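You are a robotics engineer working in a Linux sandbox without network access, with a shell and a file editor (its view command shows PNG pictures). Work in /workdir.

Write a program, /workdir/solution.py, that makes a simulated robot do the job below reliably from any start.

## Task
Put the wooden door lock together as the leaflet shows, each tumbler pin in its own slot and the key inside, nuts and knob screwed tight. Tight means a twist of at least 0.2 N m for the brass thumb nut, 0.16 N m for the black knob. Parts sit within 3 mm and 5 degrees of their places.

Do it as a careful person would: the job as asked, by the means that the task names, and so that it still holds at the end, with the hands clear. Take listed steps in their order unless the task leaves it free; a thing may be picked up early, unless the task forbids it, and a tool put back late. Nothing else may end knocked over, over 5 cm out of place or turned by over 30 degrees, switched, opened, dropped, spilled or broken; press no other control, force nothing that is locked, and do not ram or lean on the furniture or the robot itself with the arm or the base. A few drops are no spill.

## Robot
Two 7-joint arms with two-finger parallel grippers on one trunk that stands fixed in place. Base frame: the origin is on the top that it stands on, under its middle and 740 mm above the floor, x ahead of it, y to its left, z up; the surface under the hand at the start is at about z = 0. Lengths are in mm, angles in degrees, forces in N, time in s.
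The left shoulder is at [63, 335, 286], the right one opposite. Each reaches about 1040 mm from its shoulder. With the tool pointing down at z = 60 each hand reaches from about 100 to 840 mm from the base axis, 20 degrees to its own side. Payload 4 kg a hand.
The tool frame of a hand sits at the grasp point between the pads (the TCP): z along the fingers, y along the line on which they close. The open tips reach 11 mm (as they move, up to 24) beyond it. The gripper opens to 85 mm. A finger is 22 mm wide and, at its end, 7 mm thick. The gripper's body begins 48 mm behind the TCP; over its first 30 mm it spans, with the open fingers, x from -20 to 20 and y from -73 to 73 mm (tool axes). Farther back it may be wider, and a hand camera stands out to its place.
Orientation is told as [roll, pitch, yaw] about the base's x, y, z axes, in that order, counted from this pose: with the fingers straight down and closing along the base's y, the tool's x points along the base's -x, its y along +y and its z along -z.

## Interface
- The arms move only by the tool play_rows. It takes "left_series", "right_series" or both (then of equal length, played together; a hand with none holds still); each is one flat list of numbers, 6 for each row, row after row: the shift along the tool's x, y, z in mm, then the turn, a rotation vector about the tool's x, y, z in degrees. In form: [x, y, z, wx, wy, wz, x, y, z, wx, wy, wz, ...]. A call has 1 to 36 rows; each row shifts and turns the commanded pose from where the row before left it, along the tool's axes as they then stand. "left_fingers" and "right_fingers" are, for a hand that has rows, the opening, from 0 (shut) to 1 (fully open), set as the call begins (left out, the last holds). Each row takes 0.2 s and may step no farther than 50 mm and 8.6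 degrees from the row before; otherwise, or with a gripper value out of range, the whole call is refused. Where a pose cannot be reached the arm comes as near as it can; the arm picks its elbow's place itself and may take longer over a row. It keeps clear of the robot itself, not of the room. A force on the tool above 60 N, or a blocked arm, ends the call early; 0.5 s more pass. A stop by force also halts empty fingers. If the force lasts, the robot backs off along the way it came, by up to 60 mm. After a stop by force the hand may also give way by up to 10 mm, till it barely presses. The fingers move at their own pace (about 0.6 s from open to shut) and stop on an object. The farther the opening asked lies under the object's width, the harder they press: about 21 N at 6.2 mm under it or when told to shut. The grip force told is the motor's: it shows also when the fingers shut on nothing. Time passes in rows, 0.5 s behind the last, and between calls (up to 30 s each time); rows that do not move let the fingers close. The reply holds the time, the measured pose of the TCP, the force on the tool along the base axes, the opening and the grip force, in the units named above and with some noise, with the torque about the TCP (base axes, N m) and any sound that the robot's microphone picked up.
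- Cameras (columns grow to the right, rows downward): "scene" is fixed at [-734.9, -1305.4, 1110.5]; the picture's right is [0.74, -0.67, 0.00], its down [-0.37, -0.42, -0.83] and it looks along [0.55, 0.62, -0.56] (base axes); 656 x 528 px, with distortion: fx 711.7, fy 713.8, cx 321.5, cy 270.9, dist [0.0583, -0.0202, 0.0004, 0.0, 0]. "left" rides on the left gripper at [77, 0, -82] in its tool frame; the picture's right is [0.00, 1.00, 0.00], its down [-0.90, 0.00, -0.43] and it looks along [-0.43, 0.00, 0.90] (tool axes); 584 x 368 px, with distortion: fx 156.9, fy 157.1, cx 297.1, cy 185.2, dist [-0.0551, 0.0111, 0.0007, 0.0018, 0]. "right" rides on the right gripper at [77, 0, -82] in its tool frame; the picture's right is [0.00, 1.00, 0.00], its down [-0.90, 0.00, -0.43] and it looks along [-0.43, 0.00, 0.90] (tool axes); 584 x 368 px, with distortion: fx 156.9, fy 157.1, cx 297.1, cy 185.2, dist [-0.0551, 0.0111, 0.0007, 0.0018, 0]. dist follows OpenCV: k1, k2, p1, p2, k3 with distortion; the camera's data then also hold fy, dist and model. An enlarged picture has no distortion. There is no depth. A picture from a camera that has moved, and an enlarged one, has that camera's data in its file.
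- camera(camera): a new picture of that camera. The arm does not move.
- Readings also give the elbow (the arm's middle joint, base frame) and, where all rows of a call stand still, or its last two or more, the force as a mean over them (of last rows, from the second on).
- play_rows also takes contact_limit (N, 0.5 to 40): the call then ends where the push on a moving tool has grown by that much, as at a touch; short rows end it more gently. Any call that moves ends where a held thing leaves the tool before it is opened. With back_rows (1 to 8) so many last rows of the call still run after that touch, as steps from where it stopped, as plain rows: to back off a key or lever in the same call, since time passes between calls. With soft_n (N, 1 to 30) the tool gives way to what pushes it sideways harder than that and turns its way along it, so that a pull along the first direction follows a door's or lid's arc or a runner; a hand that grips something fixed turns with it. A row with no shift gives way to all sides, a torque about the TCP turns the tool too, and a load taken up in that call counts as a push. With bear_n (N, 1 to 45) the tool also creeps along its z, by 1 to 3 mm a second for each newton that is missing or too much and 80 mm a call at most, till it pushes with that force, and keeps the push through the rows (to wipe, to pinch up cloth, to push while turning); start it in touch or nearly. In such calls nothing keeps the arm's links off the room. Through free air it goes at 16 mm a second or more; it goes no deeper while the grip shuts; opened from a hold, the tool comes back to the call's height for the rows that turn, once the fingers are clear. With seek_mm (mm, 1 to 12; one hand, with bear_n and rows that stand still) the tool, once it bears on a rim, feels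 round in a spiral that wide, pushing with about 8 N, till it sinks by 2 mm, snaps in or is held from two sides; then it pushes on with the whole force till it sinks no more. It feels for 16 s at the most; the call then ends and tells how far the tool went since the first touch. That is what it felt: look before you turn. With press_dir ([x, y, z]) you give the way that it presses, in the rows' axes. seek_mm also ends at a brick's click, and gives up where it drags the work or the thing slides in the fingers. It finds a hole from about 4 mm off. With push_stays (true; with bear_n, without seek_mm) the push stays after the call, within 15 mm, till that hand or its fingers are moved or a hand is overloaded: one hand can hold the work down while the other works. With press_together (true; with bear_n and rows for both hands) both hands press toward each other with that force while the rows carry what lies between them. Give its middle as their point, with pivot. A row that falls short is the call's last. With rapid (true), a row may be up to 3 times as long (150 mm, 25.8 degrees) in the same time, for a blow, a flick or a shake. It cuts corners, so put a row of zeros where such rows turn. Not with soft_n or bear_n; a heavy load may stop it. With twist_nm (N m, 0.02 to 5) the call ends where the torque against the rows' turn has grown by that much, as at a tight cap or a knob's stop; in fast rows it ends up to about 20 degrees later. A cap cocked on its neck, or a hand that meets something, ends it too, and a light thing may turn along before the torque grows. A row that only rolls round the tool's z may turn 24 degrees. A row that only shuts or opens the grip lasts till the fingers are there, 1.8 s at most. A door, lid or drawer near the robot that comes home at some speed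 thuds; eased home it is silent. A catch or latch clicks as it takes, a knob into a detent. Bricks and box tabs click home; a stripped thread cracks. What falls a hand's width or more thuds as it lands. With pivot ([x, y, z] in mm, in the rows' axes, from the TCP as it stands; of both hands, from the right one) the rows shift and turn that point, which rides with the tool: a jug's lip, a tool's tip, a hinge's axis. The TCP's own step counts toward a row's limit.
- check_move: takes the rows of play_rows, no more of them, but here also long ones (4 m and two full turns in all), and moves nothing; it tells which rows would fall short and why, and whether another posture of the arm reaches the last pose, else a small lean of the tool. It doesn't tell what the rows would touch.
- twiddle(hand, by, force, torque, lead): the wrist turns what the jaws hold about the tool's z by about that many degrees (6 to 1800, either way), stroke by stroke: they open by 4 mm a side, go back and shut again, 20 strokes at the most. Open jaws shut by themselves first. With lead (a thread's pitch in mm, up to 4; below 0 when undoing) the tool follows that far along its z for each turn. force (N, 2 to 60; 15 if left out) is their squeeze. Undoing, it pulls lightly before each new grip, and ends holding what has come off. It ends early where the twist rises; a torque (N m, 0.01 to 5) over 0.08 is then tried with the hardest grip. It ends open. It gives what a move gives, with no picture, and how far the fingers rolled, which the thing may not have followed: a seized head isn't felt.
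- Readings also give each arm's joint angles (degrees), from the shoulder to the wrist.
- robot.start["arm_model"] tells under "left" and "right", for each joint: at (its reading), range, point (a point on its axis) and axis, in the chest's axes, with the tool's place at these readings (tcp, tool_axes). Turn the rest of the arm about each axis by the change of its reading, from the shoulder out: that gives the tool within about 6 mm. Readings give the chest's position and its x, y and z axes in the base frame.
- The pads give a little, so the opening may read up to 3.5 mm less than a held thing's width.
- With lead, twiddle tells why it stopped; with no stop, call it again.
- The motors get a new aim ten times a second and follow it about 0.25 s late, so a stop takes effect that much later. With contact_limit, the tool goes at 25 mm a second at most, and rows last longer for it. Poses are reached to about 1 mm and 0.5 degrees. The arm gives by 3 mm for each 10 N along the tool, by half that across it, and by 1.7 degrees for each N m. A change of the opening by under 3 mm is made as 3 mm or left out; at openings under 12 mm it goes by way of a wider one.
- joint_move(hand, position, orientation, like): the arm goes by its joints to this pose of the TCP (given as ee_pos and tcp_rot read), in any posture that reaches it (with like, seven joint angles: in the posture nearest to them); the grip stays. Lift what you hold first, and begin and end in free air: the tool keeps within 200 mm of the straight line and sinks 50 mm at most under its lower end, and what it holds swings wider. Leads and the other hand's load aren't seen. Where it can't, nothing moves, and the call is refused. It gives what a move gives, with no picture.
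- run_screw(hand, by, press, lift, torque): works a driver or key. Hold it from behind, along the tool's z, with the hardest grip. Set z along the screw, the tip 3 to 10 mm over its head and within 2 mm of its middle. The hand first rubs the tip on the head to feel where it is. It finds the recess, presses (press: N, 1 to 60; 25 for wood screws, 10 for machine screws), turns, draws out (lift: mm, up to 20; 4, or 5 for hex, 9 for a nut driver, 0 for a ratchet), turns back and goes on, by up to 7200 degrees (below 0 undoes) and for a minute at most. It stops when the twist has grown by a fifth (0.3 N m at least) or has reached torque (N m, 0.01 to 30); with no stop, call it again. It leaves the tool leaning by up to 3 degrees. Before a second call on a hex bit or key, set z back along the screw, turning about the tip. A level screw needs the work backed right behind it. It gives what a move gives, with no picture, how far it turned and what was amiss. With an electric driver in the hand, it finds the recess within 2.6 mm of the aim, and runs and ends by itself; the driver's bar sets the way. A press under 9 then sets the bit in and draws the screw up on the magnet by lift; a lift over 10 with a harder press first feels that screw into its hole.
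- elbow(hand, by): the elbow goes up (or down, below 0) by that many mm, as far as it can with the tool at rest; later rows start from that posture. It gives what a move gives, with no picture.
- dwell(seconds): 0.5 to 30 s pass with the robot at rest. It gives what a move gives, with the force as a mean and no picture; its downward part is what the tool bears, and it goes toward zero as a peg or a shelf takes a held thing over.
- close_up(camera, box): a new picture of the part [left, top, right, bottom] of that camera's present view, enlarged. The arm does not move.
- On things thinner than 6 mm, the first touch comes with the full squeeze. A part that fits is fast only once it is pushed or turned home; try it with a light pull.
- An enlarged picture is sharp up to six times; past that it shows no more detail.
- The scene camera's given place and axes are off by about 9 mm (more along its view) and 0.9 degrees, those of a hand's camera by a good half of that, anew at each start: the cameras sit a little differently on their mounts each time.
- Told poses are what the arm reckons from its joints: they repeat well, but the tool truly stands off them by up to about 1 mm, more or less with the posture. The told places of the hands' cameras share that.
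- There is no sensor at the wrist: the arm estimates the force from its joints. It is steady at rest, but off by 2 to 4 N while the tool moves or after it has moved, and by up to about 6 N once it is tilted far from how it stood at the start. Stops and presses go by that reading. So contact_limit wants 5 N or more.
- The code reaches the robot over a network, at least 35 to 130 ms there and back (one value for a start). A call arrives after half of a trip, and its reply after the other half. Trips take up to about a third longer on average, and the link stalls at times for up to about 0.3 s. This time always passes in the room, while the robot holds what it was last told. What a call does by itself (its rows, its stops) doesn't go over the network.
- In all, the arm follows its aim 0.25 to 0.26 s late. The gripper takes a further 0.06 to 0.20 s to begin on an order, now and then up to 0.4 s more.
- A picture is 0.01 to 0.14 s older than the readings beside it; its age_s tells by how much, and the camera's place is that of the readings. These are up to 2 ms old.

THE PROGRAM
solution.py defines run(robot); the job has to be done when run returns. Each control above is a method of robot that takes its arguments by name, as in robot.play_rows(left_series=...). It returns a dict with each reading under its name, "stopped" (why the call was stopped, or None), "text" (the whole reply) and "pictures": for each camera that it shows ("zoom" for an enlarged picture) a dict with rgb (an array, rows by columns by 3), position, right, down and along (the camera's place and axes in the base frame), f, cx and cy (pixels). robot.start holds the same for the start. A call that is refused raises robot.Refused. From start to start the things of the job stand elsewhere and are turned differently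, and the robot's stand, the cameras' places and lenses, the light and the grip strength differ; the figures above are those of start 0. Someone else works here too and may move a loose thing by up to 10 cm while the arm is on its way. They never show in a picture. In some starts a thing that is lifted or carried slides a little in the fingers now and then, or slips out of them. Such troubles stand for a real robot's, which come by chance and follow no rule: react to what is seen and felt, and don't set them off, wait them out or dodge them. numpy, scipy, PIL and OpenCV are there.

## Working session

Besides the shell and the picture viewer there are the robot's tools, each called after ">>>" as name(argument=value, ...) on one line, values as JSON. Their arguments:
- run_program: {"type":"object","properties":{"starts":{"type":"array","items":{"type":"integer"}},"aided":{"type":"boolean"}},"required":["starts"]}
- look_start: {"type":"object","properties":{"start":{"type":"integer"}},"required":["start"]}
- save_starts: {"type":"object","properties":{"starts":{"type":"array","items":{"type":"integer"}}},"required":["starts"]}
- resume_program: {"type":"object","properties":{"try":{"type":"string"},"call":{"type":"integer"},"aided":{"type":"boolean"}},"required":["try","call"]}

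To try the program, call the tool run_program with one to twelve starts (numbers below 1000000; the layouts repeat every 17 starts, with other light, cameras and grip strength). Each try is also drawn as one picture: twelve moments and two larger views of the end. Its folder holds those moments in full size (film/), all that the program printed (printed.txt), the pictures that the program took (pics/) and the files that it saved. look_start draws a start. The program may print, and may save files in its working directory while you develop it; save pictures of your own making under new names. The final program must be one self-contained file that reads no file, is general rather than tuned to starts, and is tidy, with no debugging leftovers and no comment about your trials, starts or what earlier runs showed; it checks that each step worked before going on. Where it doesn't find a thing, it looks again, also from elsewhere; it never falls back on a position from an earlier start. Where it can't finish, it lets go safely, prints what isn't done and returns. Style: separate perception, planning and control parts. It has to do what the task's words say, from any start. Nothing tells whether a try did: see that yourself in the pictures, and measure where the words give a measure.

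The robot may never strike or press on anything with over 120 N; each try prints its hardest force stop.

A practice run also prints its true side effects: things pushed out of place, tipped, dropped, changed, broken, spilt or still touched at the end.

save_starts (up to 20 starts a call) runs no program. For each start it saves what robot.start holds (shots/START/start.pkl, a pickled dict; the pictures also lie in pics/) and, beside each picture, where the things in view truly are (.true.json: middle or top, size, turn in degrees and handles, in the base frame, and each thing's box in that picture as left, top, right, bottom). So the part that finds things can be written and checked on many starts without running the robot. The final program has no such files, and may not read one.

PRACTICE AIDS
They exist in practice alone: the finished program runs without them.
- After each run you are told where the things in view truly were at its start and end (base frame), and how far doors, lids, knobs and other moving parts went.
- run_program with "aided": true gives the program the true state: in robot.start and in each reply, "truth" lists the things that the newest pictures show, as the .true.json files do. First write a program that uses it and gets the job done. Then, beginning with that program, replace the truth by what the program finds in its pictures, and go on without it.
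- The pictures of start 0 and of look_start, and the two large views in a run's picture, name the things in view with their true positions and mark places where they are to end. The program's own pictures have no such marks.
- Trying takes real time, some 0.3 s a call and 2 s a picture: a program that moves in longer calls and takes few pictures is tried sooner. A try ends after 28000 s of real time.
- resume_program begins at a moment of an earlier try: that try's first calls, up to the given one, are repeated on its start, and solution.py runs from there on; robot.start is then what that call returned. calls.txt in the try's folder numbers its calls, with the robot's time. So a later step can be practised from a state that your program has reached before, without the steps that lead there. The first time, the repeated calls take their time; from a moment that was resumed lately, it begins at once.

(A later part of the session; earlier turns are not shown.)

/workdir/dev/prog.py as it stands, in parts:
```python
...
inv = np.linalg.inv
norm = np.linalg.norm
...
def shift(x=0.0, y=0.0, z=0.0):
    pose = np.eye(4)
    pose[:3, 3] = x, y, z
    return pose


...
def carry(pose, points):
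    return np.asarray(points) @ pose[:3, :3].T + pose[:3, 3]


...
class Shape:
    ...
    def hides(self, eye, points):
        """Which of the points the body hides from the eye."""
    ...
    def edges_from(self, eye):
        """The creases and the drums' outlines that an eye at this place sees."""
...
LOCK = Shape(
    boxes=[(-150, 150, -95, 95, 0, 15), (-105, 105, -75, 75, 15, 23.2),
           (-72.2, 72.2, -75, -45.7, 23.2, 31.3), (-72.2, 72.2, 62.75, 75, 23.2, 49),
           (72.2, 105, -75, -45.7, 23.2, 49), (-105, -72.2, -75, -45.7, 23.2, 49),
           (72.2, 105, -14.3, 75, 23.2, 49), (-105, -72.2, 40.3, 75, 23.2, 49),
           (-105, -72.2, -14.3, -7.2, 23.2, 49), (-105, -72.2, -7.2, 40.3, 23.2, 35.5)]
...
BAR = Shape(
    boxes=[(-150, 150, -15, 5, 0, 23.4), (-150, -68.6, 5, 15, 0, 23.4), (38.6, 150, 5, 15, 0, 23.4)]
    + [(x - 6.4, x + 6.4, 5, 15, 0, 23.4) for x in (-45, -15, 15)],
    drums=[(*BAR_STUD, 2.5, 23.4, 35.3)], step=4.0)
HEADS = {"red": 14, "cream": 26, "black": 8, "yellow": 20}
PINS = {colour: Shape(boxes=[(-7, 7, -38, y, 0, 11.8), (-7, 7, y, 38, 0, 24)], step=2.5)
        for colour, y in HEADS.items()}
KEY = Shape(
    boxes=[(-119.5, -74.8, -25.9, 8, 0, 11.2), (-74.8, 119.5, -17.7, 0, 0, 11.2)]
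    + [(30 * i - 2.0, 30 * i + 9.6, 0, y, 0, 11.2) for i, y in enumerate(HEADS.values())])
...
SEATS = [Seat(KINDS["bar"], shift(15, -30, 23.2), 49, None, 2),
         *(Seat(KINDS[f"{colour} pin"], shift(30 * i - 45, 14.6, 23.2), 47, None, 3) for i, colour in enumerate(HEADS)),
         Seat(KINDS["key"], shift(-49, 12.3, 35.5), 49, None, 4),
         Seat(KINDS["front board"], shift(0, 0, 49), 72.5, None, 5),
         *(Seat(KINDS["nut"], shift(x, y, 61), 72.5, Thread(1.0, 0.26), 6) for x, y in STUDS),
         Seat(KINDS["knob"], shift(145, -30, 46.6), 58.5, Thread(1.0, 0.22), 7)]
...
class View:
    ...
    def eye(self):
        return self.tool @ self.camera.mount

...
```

View /workdir/pics/a.png

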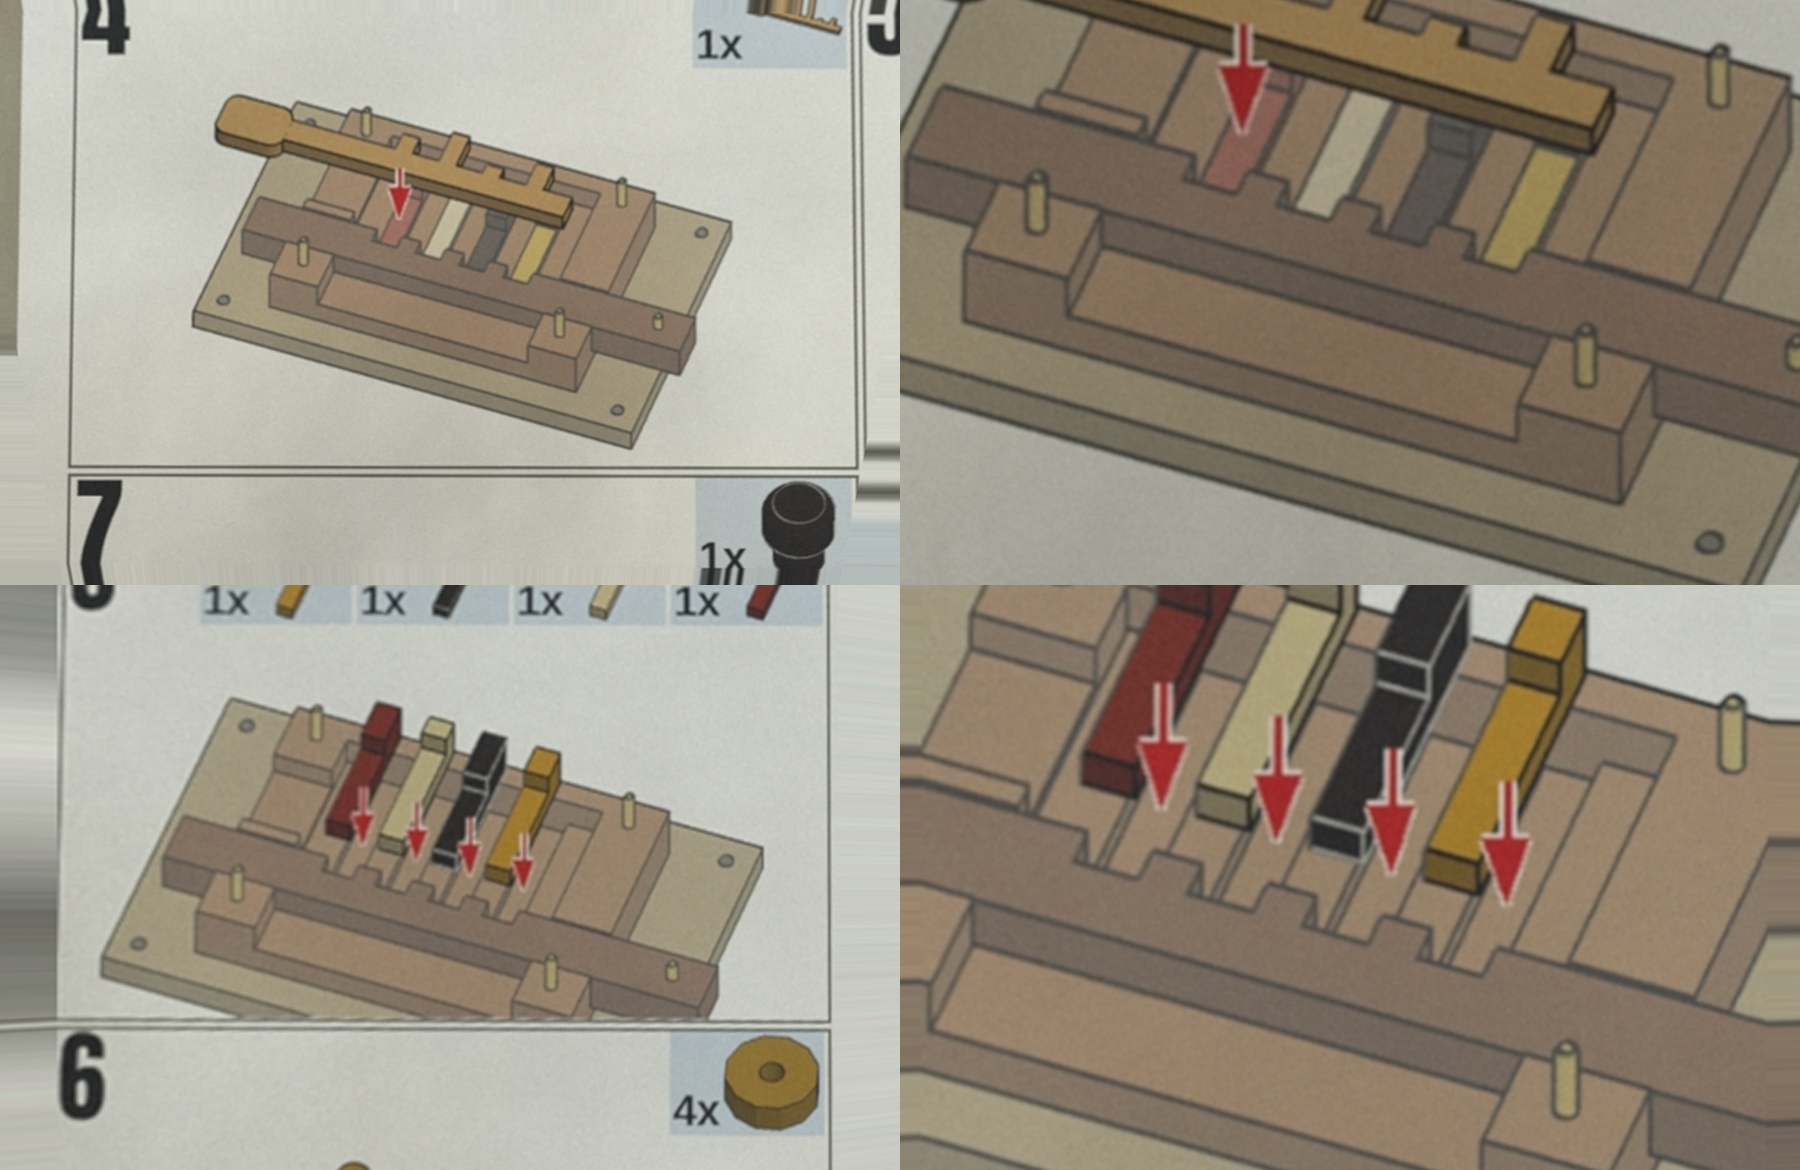

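```bash
cd /workdir/dev; cat > m_leaf2.py <<'EOF'
from t_plan import *
from scipy.ndimage import map_coordinates
def disp(u,v,oy): return np.array([(u-900)*910/900,(v-oy)*592/585])
C={'p4':[((-88.2,-59.15,49),(1037,228)),((-88.2,-59.15,72.5),(1037,177)),((88.2,-59.15,49),(1585,381)),((88.2,-59.15,72.5),(1585,330)),((88.2,59.15,49),(1719,102)),((88.2,59.15,72.5),(1719,51)),((-105,-75,49),(965,248)),((-105,-75,15),(964,322)),((105,-75,49),(1620,431)),((105,-75,15),(1620,503))],
'p3':[((88.2,-59.15,49),(1566,1112)),((88.2,-59.15,72.5),(1566,1049)),((88.2,59.15,49),(1732,766)),((88.2,59.15,72.5),(1732,703)),((-72.2,-45.7,49),(972,903)),((-72.2,40.3,49),(1097,646)),((-105,40.3,49),(972,612)),((72.2,62.75,49),(1676,737))]}
out=[]
for name,oy in (('p4',0),('p3',585)):
    rgb=cv2.imread(f'/workdir/pics/leaf_{name}_1.png'); g=np.log(rgb.astype(np.float32).sum(2)+30)
    ridge=cv2.GaussianBlur(g,(0,0),4)-cv2.GaussianBlur(g,(0,0),1.3)
    A=np.array([(*p,1) for p,_ in C[name]]); P=np.linalg.lstsq(A,np.array([disp(*q,oy) for _,q in C[name]]),rcond=None)[0]
    def proj(P,X): return np.c_[X,np.ones(len(X))]@P
    pins=lambda y,h:[(PINS[c],shift(30*i-45,y,23.2+h)) for i,c in enumerate(HEADS)]
    things=[(LOCK,np.eye(4)),(BAR,SEATS[0].pose)]
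    look=np.cross(P[:3,0],P[:3,1]); look*=np.sign(look[2])/norm(look); eye=look*1e5
    def edges(T,cov):
        X,D=[],[]
        for s,p in T:
            x,d=s.edges_from(carry(inv(p),eye)); x=carry(p,x); ok=np.ones(len(x),bool)
            for s2,p2 in cov:
                if s2 is not s: ok&=~s2.hides(carry(inv(p2),eye),carry(inv(p2),x))
            q=proj(P,x); ok&=(q>25).all(1)&(q<(860,570)).all(1); X.append(x[ok]); D.append(d[ok])
        return np.concatenate(X),np.concatenate(D)
    def score(P,X,sign=1): q=proj(P,X); return sign*map_coordinates(ridge,q.T[::-1],order=1)
    X,D=edges(things,things)
    for reach in (6,4,3,2,2):
        t=D@P[:3]; n=t[:,::-1]*(1,-1)/norm(t,axis=1,keepdims=True); q=proj(P,X); s=np.arange(-reach,reach+.01,.1)
        prof=map_coordinates(ridge,(q[:,None]+s[:,None]*n[:,None]).transpose(2,0,1)[::-1],order=1); off=s[prof.argmax(1)]; w=np.clip(prof.max(1)-0.04,0,.1)*(abs(off)<reach-.05)
        H=np.c_[X,np.ones(len(X))]; J=np.c_[H*n[:,:1],H*n[:,1:]]; w=w/(1+(off/(reach/3))**2)
        P=P+np.linalg.lstsq(J*w[:,None],off*w,rcond=None)[0].reshape(2,4).T
    print(name,P.round(3).tolist(),'rms px',np.sqrt(np.average(off**2,weights=w)).round(2))
    def best(fn,ys,hs,sign=1):
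        R=[(score(P,fn(y,h),sign).mean(),y,h) for y in ys for h in hs]; return np.round(max(R),3)
    show_=[X]
    for i,c in enumerate(HEADS):
        sign=-1 if c=='black' else 1
        if name=='p3':
            X0,_=edges([pins(14,45)[i]],pins(14,45)); X0=X0-(0,14,45); r=best(lambda y,h:X0+(0,y,h),np.arange(8,20,.1),np.arange(30,60,.1),sign); print(' ',c,r); show_.append(X0+(0,*r[1:]))
        elif c in('black','red'):
            X0,D0=edges([pins(14,0)[i]],pins(14,0)+things); X0=X0[(abs(D0[:,0])>.9)&(abs(X0[:,1]-14-HEADS[c])<.1)&(X0[:,2]<(50 if c=='black' else 40))]-(0,14,0); r=best(lambda y,h:X0+(0,y,h),np.arange(10,18,.1),[0]); print(' ',c,r,len(X0)); show_.append(X0+(0,*r[1:]))
    if name=='p4':
        X0,_=edges([(KEY,shift(-49,12.3,80))],[]); X0-=(0,12.3,80); r=best(lambda y,h:X0+(0,y,h),np.arange(6,20,.2),np.arange(65,100,.2)); print('  key',r); show_.append(X0+(0,*r[1:]))
    im=rgb.copy()
    for k,x in enumerate(show_):
        for u,v in proj(P,x): cv2.circle(im,(int(u*8),int(v*8)),8,(0,255,0) if k else (255,255,0),-1,cv2.LINE_AA,3)
    out.append(im)
cv2.imwrite('/workdir/pics/a.png',np.hstack(out))
EOF
python m_leaf2.py
```

```text
p4 [[3.15, 0.881], [1.139, -2.395], [-0.001, -2.135], [482.78, 270.085]] rms px 0.61
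  red [ 0.07 14.6   0.  ] 6
  black [ 0.06 14.4   0.  ] 12
  key [ 0.19 13.6  87.4 ]
p3 [[3.849, 1.082], [1.421, -2.964], [-0.002, -2.607], [417.528, 389.004]] rms px 0.59
  red [ 0.08 15.5  53.4 ]
  cream [ 0.17 15.   53.5 ]
  black [ 0.13 14.6  54.1 ]
  yellow [ 0.16 15.   53.4 ]
```

View /workdir/pics/a.png

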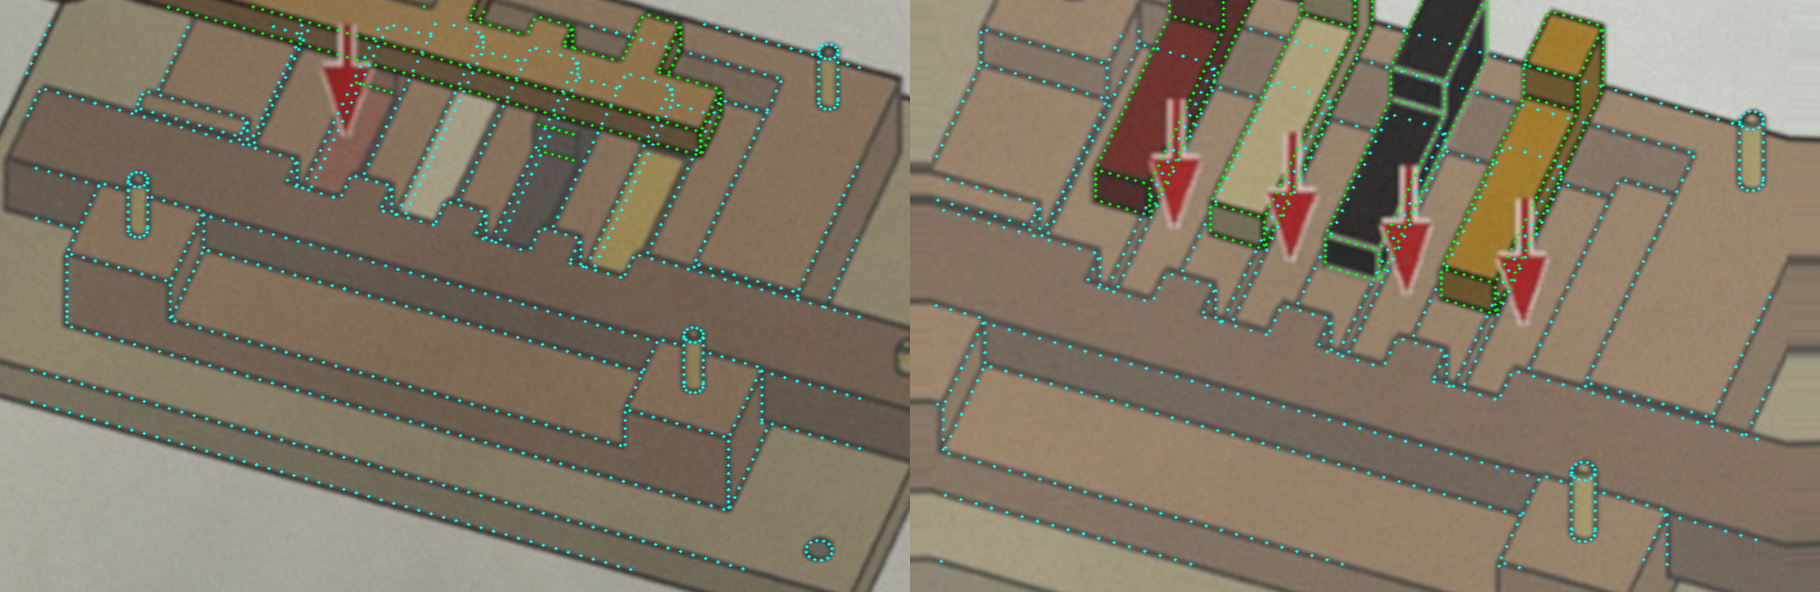

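```bash
cd /workdir; ls; cat build.sh; wc -l src/*.py; grep -n "REAR" src/*.py
```

```text
build.sh
dev
pics
runs
shots
solution.py
src
start0
tmp1.py
#!/bin/bash
# dev build keeps the lines marked DBG; "final" strips them; "fault P" is a dev build that drops parts on purpose
cd /workdir
cat src/[a-z]_*.py src/ZZ_debug.py > dev/prog.py
cat src/[a-z]_*.py | grep -v '#DBG' > dev/final.py
if [ "$1" = final ]; then cp dev/final.py solution.py; elif [ "$1" = dev ]; then cp dev/prog.py solution.py
elif [ "$1" = fault ]; then sed "s/^FAULTS = 0.0/FAULTS = $2/" dev/prog.py > solution.py; fi
    88 src/ZZ_debug.py
   393 src/a_models.py
   668 src/b_perception.py
   523 src/c_planning.py
   165 src/d_control.py
   689 src/e_job.py
  2526 total
src/c_planning.py:38:    UPPER_ARM, FOREARM, HAND = 420.8, 314.3, 309.5
src/c_planning.py:102:        along = (self.UPPER_ARM ** 2 - self.FOREARM ** 2 + length ** 2) / (2 * length)
src/c_planning.py:108:        forearm = frame.T @ (line - elbow) / self.FOREARM
src/e_job.py:122:    REAR = -40.0
src/e_job.py:211:            for lead in distinct([lead for lead in leads if lead.pose[0, 3] > self.REAR], 60, 180)[:4]:
```

```bash
cd /workdir; cat src/a_models.py src/b_perception.py
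```

```text
"""Assemble the wooden door lock: bar, four pins, key, front board, four nuts, knob.

The file has five parts: geometry and models, perception, planning, control, and the job.
Lengths are in mm and angles in degrees. Poses are 4 x 4 matrices in the base frame.
The lock's own frame lies on the bench amid its four studs, with x towards the knob and
y towards the heads of the pins.
"""
import contextlib
import functools
import itertools
from collections import Counter, namedtuple
from dataclasses import dataclass

import cv2
import numpy as np
from scipy.linalg import eigh
from scipy.ndimage import gaussian_filter
from scipy.optimize import least_squares
from scipy.spatial import Delaunay
from scipy.spatial.transform import Rotation

# ======================================================================================
# Geometry and models
# ======================================================================================

X, Y, Z = np.eye(3)
inv = np.linalg.inv
norm = np.linalg.norm
RANDOM = np.random.default_rng()


def shift(x=0.0, y=0.0, z=0.0):
    pose = np.eye(4)
    pose[:3, 3] = x, y, z
    return pose


def spin(axis, angle):
    pose = np.eye(4)
    pose[:3, :3] = cv2.Rodrigues(np.radians(angle) * np.asarray(axis, float))[0]
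    return pose


def from_twist(twist):
    """The pose with this shift and this rotation vector."""
    return shift(*twist[:3]) @ spin(twist[3:], 1.0)


def to_twist(pose):
    return np.r_[pose[:3, 3], Rotation.from_matrix(pose[:3, :3]).as_rotvec(degrees=True)]


def place_of(pose):
    return pose[:3, 3]


def heading(pose):
    return np.degrees(np.arctan2(pose[1, 0], pose[0, 0]))


def levelled(pose):
    """The pose laid flat on the bench."""
    return shift(*pose[:2, 3]) @ spin(Z, heading(pose))


def lifted(pose, height):
    return shift(0, 0, height) @ pose


def lean(pose):
    """The angle between a pose's z axis and the vertical line."""
    return np.degrees(np.arccos(min(1.0, abs(pose[2, 2]))))


def alike(a, b, mm, degrees):
    """Whether two poses are within so much of each other."""
    twist = to_twist(inv(a) @ b)
    return norm(twist[:3]) <= mm and norm(twist[3:]) <= degrees


def carry(pose, points):
    return np.asarray(points) @ pose[:3, :3].T + pose[:3, 3]


def wrap(angle):
    return (angle + 180.0) % 360.0 - 180.0


def grid(*axes):
    return np.stack(np.meshgrid(*axes, indexing="ij"), -1).reshape(-1, len(axes))


def spaced(low, high, step):
    return np.linspace(low, high, max(2, int(np.ceil((high - low) / step)) + 1))


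def all_round(count):
    """Directions that are spread evenly over the sphere."""
    steps = np.arange(count) + 0.5
    height, angle = 1 - 2 * steps / count, steps * np.pi * (3 - np.sqrt(5))
    return np.c_[np.sqrt(1 - height ** 2) * np.cos(angle), np.sqrt(1 - height ** 2) * np.sin(angle), height]


class Shape:
    """A rigid body of boxes (x0, x1, y0, y1, z0, z1), upright drums (x, y, radius, z0, z1)
    and the rims of holes (x, y, radius, z)."""

    def __init__(self, boxes=(), drums=(), holes=(), step=3.0):
        self.boxes = np.array(boxes, float).reshape(-1, 3, 2)
        self.drums = np.array(drums, float).reshape(-1, 5)
        self.holes = np.array(holes, float).reshape(-1, 4)
        self.step = step
        around = [[(x - r, x + r), (y - r, y + r), (z0, z1)] for x, y, r, z0, z1 in self.drums]
        self.blocks = np.concatenate([self.boxes, np.reshape(around, (-1, 3, 2))])
        self.low, self.high = self.blocks[:, :, 0].min(0), self.blocks[:, :, 1].max(0)
        self.middle = (self.low + self.high) / 2
        self.radius = norm(self.high - self.middle)
        self.corners = grid(*zip(self.low, self.high))

    def distance(self, points):
        """How far each point is outside the body; below zero within it."""
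        best = np.full(len(points), np.inf)
        if len(self.boxes):
            out = np.maximum(self.boxes[:, :, 0] - points[:, None], points[:, None] - self.boxes[:, :, 1])
            best = (norm(np.maximum(out, 0), axis=2) + np.minimum(out.max(2), 0)).min(1)
        for x, y, r, z0, z1 in self.drums:
            side = np.hypot(points[:, 0] - x, points[:, 1] - y) - r
            end = np.maximum(z0 - points[:, 2], points[:, 2] - z1)
            out = np.hypot(np.maximum(side, 0), np.maximum(end, 0)) + np.minimum(np.maximum(side, end), 0)
            best = np.minimum(best, out)
        return best

    def hides(self, eye, points):
        """Which of the points the body hides from the eye."""
        def cuts(low, high):
            a, b = (low + 0.3 - eye) / ray, (high - 0.3 - eye) / ray
            enter, leave = np.minimum(a, b).max(1), np.maximum(a, b).min(1)
            return (enter < leave) & (enter < 1) & (leave > 0)

        ray = points - eye
        ray[np.abs(ray) < 1e-9] = 1e-9
        near = cuts(self.low - 0.3, self.high + 0.3)
        ray, hidden = ray[near], np.zeros(near.sum(), bool)
        for box in self.boxes:
            hidden |= cuts(*box.T)
        for x, y, r, z0, z1 in self.drums:
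            off = eye[:2] - (x, y)
            square, mixed = (ray[:, :2] ** 2).sum(1), ray[:, :2] @ off
            root = np.sqrt(np.maximum(mixed ** 2 - square * (off @ off - (r - 0.25) ** 2), 0))
            a, b = (z0 + 0.1 - eye[2]) / ray[:, 2], (z1 - 0.1 - eye[2]) / ray[:, 2]
            enter = np.maximum((-mixed - root) / square, np.minimum(a, b))
            leave = np.minimum((-mixed + root) / square, np.maximum(a, b))
            hidden |= (enter < leave) & (enter < 1) & (leave > 0)
        near[near] = hidden
        return near

    def creases(self):
        """Points on the body's sharp edges and the edges' directions there."""
        points, directions = [], []
        for box, axis in itertools.product(self.boxes, range(3)):
            a, b = np.delete(np.eye(3), axis, 0)
            values = list(box)
            values[axis] = spaced(box[axis, 0] + 1.5, box[axis, 1] - 1.5, self.step)
            line = grid(*values)
            filled = sum(self.distance(line + 0.5 * (i * a + j * b)) < 0 for i in (1, -1) for j in (1, -1))
            points.append(line[filled % 2 == 1])
            directions.append(np.tile(np.eye(3)[axis], (len(points[-1]), 1)))
        rims = [(x, y, r, z) for x, y, r, *ends in self.drums for z in ends
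                if not any(wider > r and z in faces for _, _, wider, *faces in self.drums)] + list(self.holes)
        for x, y, r, z in rims:
            angle = np.linspace(0, 2 * np.pi, max(12, int(2 * np.pi * r / self.step)), endpoint=False)
            cos, sin = np.cos(angle), np.sin(angle)
            points.append(np.c_[x + r * cos, y + r * sin, z + 0 * cos])
            directions.append(np.c_[-sin, cos, 0 * cos])
        return np.concatenate(points), np.concatenate(directions)

    def edges_from(self, eye):
        """The creases and the drums' outlines that an eye at this place sees."""
        points, directions = self.creases
        for x, y, r, z0, z1 in self.drums[self.drums[:, 4] - self.drums[:, 3] > 6]:
            off = eye[:2] - (x, y)
            half = np.arccos(min(1.0, r / max(norm(off), 1e-6)))
            for angle in np.arctan2(off[1], off[0]) + np.array([half, -half]):
                line = grid([x + r * np.cos(angle)], [y + r * np.sin(angle)], spaced(z0 + 1.5, z1 - 1.5, self.step))
                points, directions = np.r_[points, line], np.r_[directions, np.tile(Z, (len(line), 1))]
        seen = ~self.hides(eye, points)
        return points[seen], directions[seen]

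    def skin(self):
        """Points spread over the body's surface."""
        points = [grid(*(spaced(a, b, np.clip(np.ptp(block, axis=1).min(), 5, 16)) for a, b in block))
                  for block in self.boxes]
        points += [grid([0], [0], [z0, (z0 + z1) / 2, z1]) + (x + r * np.cos(angle), y + r * np.sin(angle), 0)
                   for x, y, r, z0, z1 in self.drums for angle in np.arange(12) * np.pi / 6]
        points = np.concatenate(points)
        return points[self.distance(points) > -0.1]

    def core(self):
        """Points well within the body."""
        points = grid(*(spaced(a + 2.5, b - 2.5, max(3, (b - a) / 12)) for a, b in zip(self.low, self.high)))
        return points[self.distance(points) < -2]

    def facets(self):
        """Points scattered over the surface, counted from the middle, and the normals there; one to a column."""
        points = RANDOM.uniform(self.low - 1, self.high + 1, (40000, 3))
        points = points[np.abs(self.distance(points) - 0.5) < 0.5][:300]
        gaps = self.distance(points)
        normals = np.array([self.distance(points + 0.01 * axis) - gaps for axis in (X, Y, Z)]) / 0.01
        return np.float32((points - self.middle).T - normals * gaps), np.float32(normals)

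    def aspects(self):
        """Directions all round the body, and for each the starts and ends of dashes along the edges seen from there.

        Edges that run as few others do get more dashes."""
        sides, dashes = all_round(300), []
        for side in sides:
            points, directions = self.edges_from(self.middle + 260 * side)
            shares = np.cumsum((np.abs(directions @ side) < 0.9) / norm(directions @ directions.T, axis=1))
            chosen = np.searchsorted(shares / shares[-1], (np.arange(72) + 0.5) / 72)
            dashes.append((np.r_[points[chosen], (points + directions)[chosen]] - self.middle).T)
        return np.float32(sides.T), np.float32(dashes)


STUDS = [(88.2 * i, 59.15 * j) for i, j in ((-1, 1), (1, -1), (1, 1), (-1, -1))]
LOCK = Shape(
    boxes=[(-150, 150, -95, 95, 0, 15), (-105, 105, -75, 75, 15, 23.2),
           (-72.2, 72.2, -75, -45.7, 23.2, 31.3), (-72.2, 72.2, 62.75, 75, 23.2, 49),
           (72.2, 105, -75, -45.7, 23.2, 49), (-105, -72.2, -75, -45.7, 23.2, 49),
           (72.2, 105, -14.3, 75, 23.2, 49), (-105, -72.2, 40.3, 75, 23.2, 49),
           (-105, -72.2, -14.3, -7.2, 23.2, 49), (-105, -72.2, -7.2, 40.3, 23.2, 35.5)]
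    + [(max(x - 7.33, -72.2) if x > -60 else -72.2, x + 7.33 if x < 60 else 72.2, -14.3, 62.75, 23.2, 31.3)
       for x in range(-60, 61, 30)],
    drums=[(x, y, 2.9, 49, 72.5) for x, y in STUDS],
    holes=[(135.7 * i, 80.3 * j, 3.9, 15) for i in (1, -1) for j in (1, -1)], step=4.0)
PLATE, CASE = Shape(LOCK.boxes[:1]), Shape(LOCK.boxes[1:])
BAR_STUD = (130.0, 0.0)
BAR = Shape(
    boxes=[(-150, 150, -15, 5, 0, 23.4), (-150, -68.6, 5, 15, 0, 23.4), (38.6, 150, 5, 15, 0, 23.4)]
    + [(x - 6.4, x + 6.4, 5, 15, 0, 23.4) for x in (-45, -15, 15)],
    drums=[(*BAR_STUD, 2.5, 23.4, 35.3)], step=4.0)
HEADS = {"red": 14, "cream": 26, "black": 8, "yellow": 20}
PINS = {colour: Shape(boxes=[(-7, 7, -38, y, 0, 11.8), (-7, 7, y, 38, 0, 24)], step=2.5)
        for colour, y in HEADS.items()}
KEY = Shape(
    boxes=[(-119.5, -74.8, -25.9, 8, 0, 11.2), (-74.8, 119.5, -17.7, 0, 0, 11.2)]
    + [(30 * i - 2.0, 30 * i + 9.6, 0, y, 0, 11.2) for i, y in enumerate(HEADS.values())])
BOARD = Shape(boxes=[(-105, 105, -75, 75, 0, 12), (-50, 50, -13, 13, 12, 29)],
              holes=[(x, y, 4.25, 12) for x, y in STUDS], step=4.0)
NUT = Shape(drums=[(0, 0, 8, 0, 5), (0, 0, 12.75, 5, 14)], holes=[(0, 0, 3.15, 0), (0, 0, 3.15, 14)], step=2.0)
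KNOB = Shape(drums=[(0, 0, 9.9, 0, 16.3), (0, 0, 14, 16.3, 28), (0, 0, 10, 28, 32)], holes=[(0, 0, 2.7, 0)], step=2.0)

# A grip on an upright part: where the fingers go, the headings of their closing line, the width
# there, and the height of their tips.
Grip = namedtuple("Grip", "x y yaws width floor")
# A grip for a part that lies any way up: its closing line, its width, and points of the faces it takes.
Pinch = namedtuple("Pinch", "axis width face")
# A kind of part. `turns` leave it looking the same, and `rests` are the ways it can lie, upright first.
# `landings` are the ways to set it down, the best first; from an unsteady one it falls into the nearest rest.
# Its tint is how it differs from the bench in log brightness, red over green and green over blue:
# the usual values and how far they stray.
Kind = namedtuple("Kind", "name shape grips turns tint rests landings pinches")
# A part's place in the lock's frame, the height at which its underside enters, its thread if it has
# one, and its step in the leaflet.
Seat = namedtuple("Seat", "kind pose rim thread step")
Thread = namedtuple("Thread", "pitch twist")

ROUND = tuple(range(0, 360, 15))
UPRIGHT = np.eye(4)


def rests_of(shape, *rolls):
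    """The poses of a shape on the bench: upright, and rolled over in these ways."""
    return [UPRIGHT] + [shift(*-carry(roll, shape.core).mean(0)[:2], -carry(roll, shape.skin)[:, 2].min()) @ roll
                        for roll in rolls]


def pinch(axis, x, y, z):
    """The pinch along an axis on the block between these bounds."""
    bounds = np.array([x, y, z], float)
    face = [[(low + high) / 2] if along else spaced(low + 1, high - 1, 2) for (low, high), along in zip(bounds, axis)]
    return Pinch(axis, np.ptp(axis @ bounds), grid(*face))


def board_kind(tint):
    pinches = [pinch(Y, (x - 8, x + 8), (-13, 13), (14, 29)) for x in (0, 25, -25)]
    return Kind("front board", BOARD, [Grip(0, 0, (0,), 26, 14.5)], (0, 180), tint, [UPRIGHT], [UPRIGHT], pinches)


def bar_kind(tint):
    on_stud_and_end = spin(Y, -2.4) @ spin(X, 180)
    pinches = [pinch(Y, (x - 6, x + 6), (-15, 15), (0, 23.4)) for x in (15, -15, -45, 50)]
    pinches += [pinch(Z, (x - 6, x + 6), (-15, 15), (0, 23.4)) for x in (15, -15, -45, 50)]
    return Kind("bar", BAR, [Grip(x, 0, (0, 180), 30, 11.5) for x in (15, -15)], (0,), tint,
                rests_of(BAR, spin(X, 90), spin(X, -90), on_stud_and_end),
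                rests_of(BAR, *(spin(X, roll) for roll in (35, -35, 90, -90, 122, -122, 180))), pinches)


def key_kind(tint):
    blocks = [((-110, -94), (-25.9, 8)), ((-30, -14), (-17.7, 0)), ((-60, -44), (-17.7, 0))]
    pinches = [pinch(axis, x, y, (0, 11.2)) for axis in (Y, Z) for x, y in blocks]
    grips = [Grip(-102, -9, (0, 180), 34, 2.5), Grip(-22, -8.85, (0, 180), 17.7, 2.5)]
    landings = rests_of(KEY, spin(X, 42), spin(X, -42), spin(Y, 33), spin(X, 180))
    return Kind("key", KEY, grips, (0,), tint, rests_of(KEY, spin(X, 180)), landings, pinches)


def pin_kind(colour, tint):
    shape, head = PINS[colour], HEADS[colour]
    grips = [Grip(0, min(32, head / 2 + 19), (90, 270), 14, 16), Grip(0, -15, (90, 270), 14, 2.5),
             Grip(0, 0, (0, 180), 76, 2.5)]
    on_head = spin(Y, 180) @ spin(X, -np.degrees(np.arctan2(12.2, 38 + head)))
    rests = rests_of(shape, spin(Y, 90), spin(Y, -90), on_head)
    blocks = [((-15, -3), (0, 11.8)), ((26, 38), (0, 24)), ((-38, -26), (0, 11.8))]
    pinches = [pinch(Y, (-7, 7), (-38, 38), (0, 11.8))]
    pinches += [pinch(axis, (-7, 7), y, z) for y, z in blocks for axis in (X, Z)]
    landings = rests[:3] + rests_of(shape, spin(X, 40), spin(X, -40), on_head)[1:]
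< truncated lines 321-784 >
...hat each lay an upper face of the part on some evidence."""
        points, normals = self.shape.facets
        turns = np.float32(Rotation.random(3 * count).as_matrix())
        turns = turns[np.ptp(turns[:, 2] @ self.shape.corners.T, axis=1) < 115][:count]
        odds = np.maximum(gaussian_filter(self.evidence, (3, 3, 0)), 1e-9).ravel().astype(float) ** 3
        cells = np.transpose(np.unravel_index(RANDOM.choice(len(odds), len(turns), p=odds / odds.sum()), self.size))
        upper = (RANDOM.random((len(turns), points.shape[1])) * (turns[:, 2] @ normals > 0.4)).argmax(1)
        return turns, self.low + self.cell * cells - np.einsum("nij,jn->ni", turns, points[:, upper])

    def bettered(self, turns, places, step, blur, leaps):
        """For each pose, the best of it and eleven variants about a step away, and its score.

        With leaps, some variants are rolled, flipped or slid lengthwise."""
        half, count = (self.shape.high - self.shape.low) / 2, len(turns)
        lengthwise, levers = np.eye(3)[half.argmax()], np.sqrt(half @ half - half ** 2)
        changes = RANDOM.normal(size=(count, 12, 6)) * (RANDOM.random((count, 12, 6)) < 0.45)
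        changes *= step * np.r_[np.sqrt(half / half.min()), 1 / levers]
        changes[:, 0] = 0
        if leaps:
            changes[:, 1:3, 3:] = lengthwise * RANDOM.uniform(-np.pi, np.pi, (count, 2, 1))
            changes[:, 3, 3:] = np.pi * np.eye(3)[RANDOM.integers(3, size=count)]
            changes[:, 4:6] = np.r_[lengthwise, 0, 0, 0] * RANDOM.normal(size=(count, 2, 1)) * half.max() / 4
        changes, turns = changes.reshape(-1, 6), turns.repeat(12, 0)
        places = places.repeat(12, 0) + np.einsum("nij,nj->ni", turns, changes[:, :3])
        turns = turns @ np.float32(Rotation.from_rotvec(changes[:, 3:]).as_matrix())
        scores = self.scores(turns, places, blur)
        best = 12 * np.arange(count) + scores.reshape(-1, 12).argmax(1)
        return turns[best], places[best], scores[best]

    def search(self, count):
        """The likeliest poses: chance poses, bettered step by step, and at last the best ones turned every way up."""
        turns, places = map(np.concatenate, zip(*(self.scattered(10000) for _ in range(5))))
        scores = self.scores(turns, places)
        stages = [(step, None, False) for step in np.geomspace(8, 4, 5)]
        stages += [(step, 1.5 if step > 1.8 else 0.5, True) for step in np.geomspace(4, 1, 30)]
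        for stage, size in zip(stages, np.geomspace(1500, 150, len(stages))):
            kept = spread_out(places, scores, int(size))
            turns, places, scores = self.bettered(turns[kept], places[kept], *stage)
        best = np.argsort(-scores)[:12]
        turns = np.r_[turns, (turns[best, None] @ self.QUARTER_TURNS).reshape(-1, 3, 3)]
        places = np.r_[places, places[best].repeat(len(self.QUARTER_TURNS), 0)]
        for step in np.geomspace(3, 0.7, 20):
            turns, places, scores = self.bettered(turns, places, step, 1.5 if step > 1.8 else 0.5, False)
        leads = []
        for i in np.argsort(-scores):
            pose = from_twist(np.r_[places[i], Rotation.from_matrix(turns[i]).as_rotvec(degrees=True)])
            pose = pose @ shift(*-self.shape.middle)
            if len(leads) < count and not any(same_lie(self.shape, pose, lead) for lead in leads):
                leads.append(pose)
        return leads


def spread_out(places, scores, count):
    """The indices of the best scores, where each counts for less the more better ones lie close to it."""
    squares = np.int32(places[:, :2] / 25 + RANDOM.random(2)) @ (1000, 1)
    order = np.lexsort((-scores, squares))
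    rivals = np.arange(len(order)) - np.searchsorted(squares[order], squares[order])
    return order[np.argsort(-scores[order] / (12 + rivals))[:count]]


def same_lie(shape, a, b):
    """Whether two poses put a shape in about the same place. A round one may be turned about its axis."""
    if len(shape.boxes):
        return alike(a, b, 5, 12)
    return norm(place_of(a) - place_of(b)) < 5 and a[:3, 2] @ b[:3, 2] > 0.98


def bench_colour(plans):
    return np.median([colour for plan in plans for colour in plan.bench.values()], 0)


def tint_match(kind, pose, picture, bench):
    """1 if a part at this pose has its kind's colour in the picture, down to 0 if it has not."""
    pixels = picture.project(carry(pose, kind.shape.core))
    colour = np.median(colour_of(sample(picture.tone, pixels[None])[0]), 0) - bench
    return float(np.clip(1.8 - tint_misfit(colour, kind.tint), 0, 1))


def judge(kind, guess, plan, covers):
    """A part fitted to the nearest pictures of a plan; a wrong colour lessens its support."""
    core = carry(guess, kind.shape.core)
    shares = {picture: picture.shows(core, covers).mean() for picture in plan.bench}
    pictures = [picture for picture, share in shares.items() if share > max(0.3, 0.7 * max(shares.values()))]
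    pictures = sorted(pictures, key=lambda picture: -picture.scale(place_of(guess)))[:3]
    if not pictures:
        return None
    spread = RESTING if on_bench(kind, guess) else UNBOUND
    sightings = [fit(kind.shape, guess, [picture], spread, (4, 2, 1, 0.6), covers, shift(*core.mean(0)))
                 for picture in pictures]
    support = np.mean(sorted(sighting.support for sighting in sightings)[-2:])
    match = max(tint_match(kind, seen.pose, picture, plan.bench[picture]) for seen, picture in zip(sightings, pictures))
    return Sighting(best_of(sightings).pose, support * match)


def find_parts(kind, plan, others, rests, count):
    """Sightings of a part that lies on the bench as one of the rests, clear of the other things, the best first."""
    found = []
    for rest in rests:
        core = carry(rest, kind.shape.core)
        heights = core[np.hypot(*core[:, :2].T) < 9][:, 2]
        _, colours, shown = plan.layer(np.round((heights.max() + 2.5) / 3) * 3)
        allowed = cv2.dilate((shown & (tint_misfit(colours, kind.tint) < 1.3)).astype(np.uint8), np.ones((3, 3))) > 0
        places = plan.places[allowed.ravel()] + heights.mean() * Z
        allowed[allowed] = np.min([shape.distance(carry(inv(pose), places)) for shape, pose in others], 0) > 3
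        turns = 360 if lean(rest) > 45 else 0 if kind.turns == ROUND else 360 / len(kind.turns)
        for guess, _ in plan.search(kind.shape, rest, count, allowed, turns):
            seen = judge(kind, guess, plan, plan.covers + others)
            if seen and abs(gap_to(kind, seen.pose, others)) < 7:
                found.append(seen)
                if seen.support > BEYOND_DOUBT:
                    break
    return sorted(found, key=lambda sighting: -sighting.support)


def find_anyhow(kind, stands, place, half, covers, leads):
    """Sightings from several stands of a part that may lie any way up and on anything, the best first."""
    pictures = list(itertools.chain(*stands))
    guesses = [*leads, *Relief(kind, stands, place, half, covers).search(24)]
    found = [sight_jointly(kind, guess, pictures, covers) for guess in guesses]
    return sorted(found, key=lambda sighting: -sighting.support)


def sight_jointly(kind, guess, pictures, covers):
    """A part fitted to all the pictures that show it. It counts for less if it floats, and not if it is sunk."""
    core = carry(guess, kind.shape.core)
    pictures = [picture for picture in pictures if picture.shows(core, covers).mean() > 0.15]
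    if not pictures:
        return Sighting(guess, 0.0)
    pose, support = fit(kind.shape, guess, pictures, UNBOUND, (3, 1.5, 0.7), covers, shift(*core.mean(0)))
    return Sighting(pose, support * np.interp(gap_to(kind, pose, covers), (-6, -3, 3, 6), (0, 1, 1, 0.9)))


def gap_to(kind, pose, things):
    """How far a part at this pose is from touching the bench or one of the things; below zero if it is sunk in."""
    points = carry(pose, kind.shape.skin)
    return min(points[:, 2].min(), *(shape.distance(carry(inv(at), points)).min() for shape, at in things))


def on_bench(kind, pose):
    """Whether a part at this pose lies on the bench in one of its ways to rest."""
    return any(frame[2, 2] > 0.998 and abs(frame[2, 3]) < 2.5 for frame in pose @ inv(kind.rests))


def fallen(kind, pose):
    """The pose of a part that has come down from this pose into its nearest way to rest."""
    rest = max(kind.rests, key=lambda rest: rest[2, :3] @ pose[2, :3])
    return levelled(pose @ inv(rest)) @ rest


def settled(kind, pose):
    """The pose, made exact if the part lies on the bench in one of its ways to rest."""
    if kind.turns == ROUND and lean(pose) > 25:
        pose = pose @ spin(Z, np.degrees(np.arctan2(-pose[2, 1], -pose[2, 0])))
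    return fallen(kind, pose) if on_bench(kind, pose) else pose


def sight_loose(kind, guess, picture, covers):
    """A part near a guessed pose: at the same height and slant, or else tipped a little."""
    middle = shift(*carry(guess, kind.shape.core).mean(0))
    best = resting = fit(kind.shape, guess, [picture], RESTING, (6, 3, 1.5, 0.7), covers, middle)
    swing = min(22.0, 900 / kind.shape.radius / 2)
    for roll, pitch in grid((0, -swing, swing), (0, -swing, swing)):
        if best.support > (CLEAR if best is resting else 0.9):
            break
        start = middle @ spin((roll, pitch, 0), 1.0) @ inv(middle) @ guess
        seen = fit(kind.shape, start, [picture], UNBOUND, (8, 5, 3, 1.5, 0.7), covers, middle)
        if seen.support > max(best.support, resting.support + 0.12) and abs(gap_to(kind, seen.pose, covers)) < 3.5:
            best = seen
    if best is not resting:
        flat = fit(kind.shape, fallen(kind, best.pose), [picture], RESTING, (4, 2, 1, 0.7), covers, middle)
        if flat.support > best.support - 0.12 and gap_to(kind, flat.pose, covers) > -3.5:
            return flat
    return best


def in_seat(error):
    """Whether a part that is this far from its seat counts as being in it."""
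    return alike(UPRIGHT, error, 2.6, 3.5)


def in_place(seat, pose, lock):
    """Whether a part at this pose fills a seat that has no thread."""
    return not seat.thread and in_seat(seat_error(seat.kind, pose, lock @ seat.pose))


def on_stud(seat, pose, lock):
    """Whether a part at this pose is on the thread of this seat."""
    error = seat_error(seat.kind, pose, lock @ seat.pose)
    depth = seat.rim - seat.pose[2, 3]
    return bool(seat.thread) and error[2, 3] < depth - 2 and alike(UPRIGHT, lifted(error, -error[2, 3]), 8, 12)


def seat_error(kind, pose, goal):
    """A part's pose in its seat's frame, with the turn taken out that leaves it looking the same."""
    error = inv(goal) @ pose
    turns = [-heading(error)] if kind.turns == ROUND else kind.turns
    return max((error @ spin(Z, turn) for turn in turns), key=np.trace)


def surroundings(shape, pose, margin=12.0):
    """The corners of a box round a part."""
    return carry(pose, grid(*zip(shape.low - margin, shape.high + margin)))


def sight_seated(seat, goal, picture, covers):
    """A part in its seat, whose pose is `goal`, or on its way down the thread."""
    best = fit(seat.kind.shape, goal, [picture], FIXED, (3, 2, 1, 0.6), covers)
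    for height in (0, 3, 6) if seat.thread else ():
        seen = fit(seat.kind.shape, lifted(goal, height), [picture], THREADED, (3, 2, 1, 0.6), covers)
        best = seen if height == 0 or seen.support > best.support + 0.05 else best
    return best


def sight_held(kind, guess, pictures, covers):
    """A part between the fingers, where it may have slid or swung from the guessed pose."""
    pads = pictures[0].tool @ shift(0, 0, 18)
    best = fit(kind.shape, guess, pictures, UNMOVED, (1.5, 0.8, 0.5), covers, pads)
    for x, z, swing in grid((0, -4, 4), (0, 4), (0, -6, 6)):
        if best.support > 0.93 or (best.support > 0.8 and (x or z or swing)):
            break
        start = pads @ shift(x, 0, z) @ spin(Y, swing) @ inv(pads) @ guess
        slid = fit(kind.shape, start, pictures, SLID, (3, 1.5, 0.8, 0.5), covers, pads)
        best = slid if slid.support > best.support + 0.06 else best
    return best


def find_lock(pictures):
    """The best sighting of the lock's base within the arms' reach."""
    plan = PlanView(pictures, np.eye(4), (100, -700), (900, 700), 5.0)
    guesses = [lead.pose for lead in plan.search(LOCK, np.eye(4), 10, plan.layer(30.0)[2])]
    guesses += [guess @ spin(Z, 180) for guess in guesses[:4]]
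    return best_of(fit(LOCK, guess, pictures, (30, 30, 6, 0.5, 0.5, 30), (8, 5, 3, 2)) for guess in guesses)


def find_leaflet(pictures, lock):
    """The pose of the leaflet's face: a pale sheet that stands behind the lock. None if there is none."""
    rim = [(x, 0, 0, 1) for x in spaced(-200, 200, 25)]
    rim += [(210 * side, y, -side, 0) for side in (1, -1) for y in spaced(10, 160, 15)]
    rim = np.array(rim, float)
    pairs = np.stack([np.c_[rim[:, :2] + way * 7 * rim[:, 2:], np.zeros(len(rim))] for way in (1, -1)])
    places = grid(np.arange(-400, 401, 8.0), np.arange(130, 420, 6.0), [0.0]) @ lock[:3, :3].T
    best, best_score = None, 0.2 * len(rim)
    for yaw in range(-14, 15, 2):
        face = lock @ spin(Z, yaw) @ LEAFLET_LEAN
        score = np.zeros(len(places))
        for picture in pictures:
            pixels = picture.project(places[:, None] + carry(face, pairs.reshape(-1, 3)))
            inside, outside = np.split(sample(picture.tone.min(2), pixels), 2, axis=1)
            framed = np.logical_and(*np.split(((pixels > 0) & (pixels < picture.lens.size)).all(2), 2, axis=1))
            score += (framed * np.clip((inside - outside) / 40, -1, 1)).sum(1) / len(pictures)
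        if score.max() > best_score:
            best, best_score = shift(*places[score.argmax()]) @ face, score.max()
    return best


def sight_leaflet(guess, pictures):
    """The leaflet's face more exactly, near a guessed pose."""
    seen = fit(SHEET, guess, pictures, (30, 30, 2, 1, 0.3, 10), (14, 8, 4, 2, 1), frame=guess @ inv(LEAFLET_LEAN))
    return levelled(seen.pose) @ LEAFLET_LEAN if seen.support > LIKELY else guess


def solve_mount(camera, views):
    """The camera's place on the tool and the lock's pose that best explain (picture, lock as seen) pairs."""
    marks = grid([-130, 0, 130], [-80, 0, 80], [15, 50])
    seen = [carry(inv(picture.eye) @ lock, marks) for picture, lock in views]
    first = views[0][1]
    level = shift(*first[:2, 3]) @ spin(Z, heading(first))
    spread = np.array([6, 6, 6, 0.7, 0.7, 0.7, 30, 30, 0.2, 0.03, 0.03, 10])

    def unpack(values):
        return camera.told_mount @ from_twist(values[:6]), level @ from_twist(values[6:])

    def misfits(values):
        mount, lock = unpack(values)
        local = [carry(inv(picture.tool @ mount) @ lock, marks) for picture, _ in views]
        return np.array([a[:, :2] - b[:, :2] * a[:, 2:] / b[:, 2:] for a, b in zip(local, seen)])

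    return unpack(least_squares(lambda v: np.r_[misfits(v).ravel(), v / spread], np.zeros(12), x_scale=spread).x)
```

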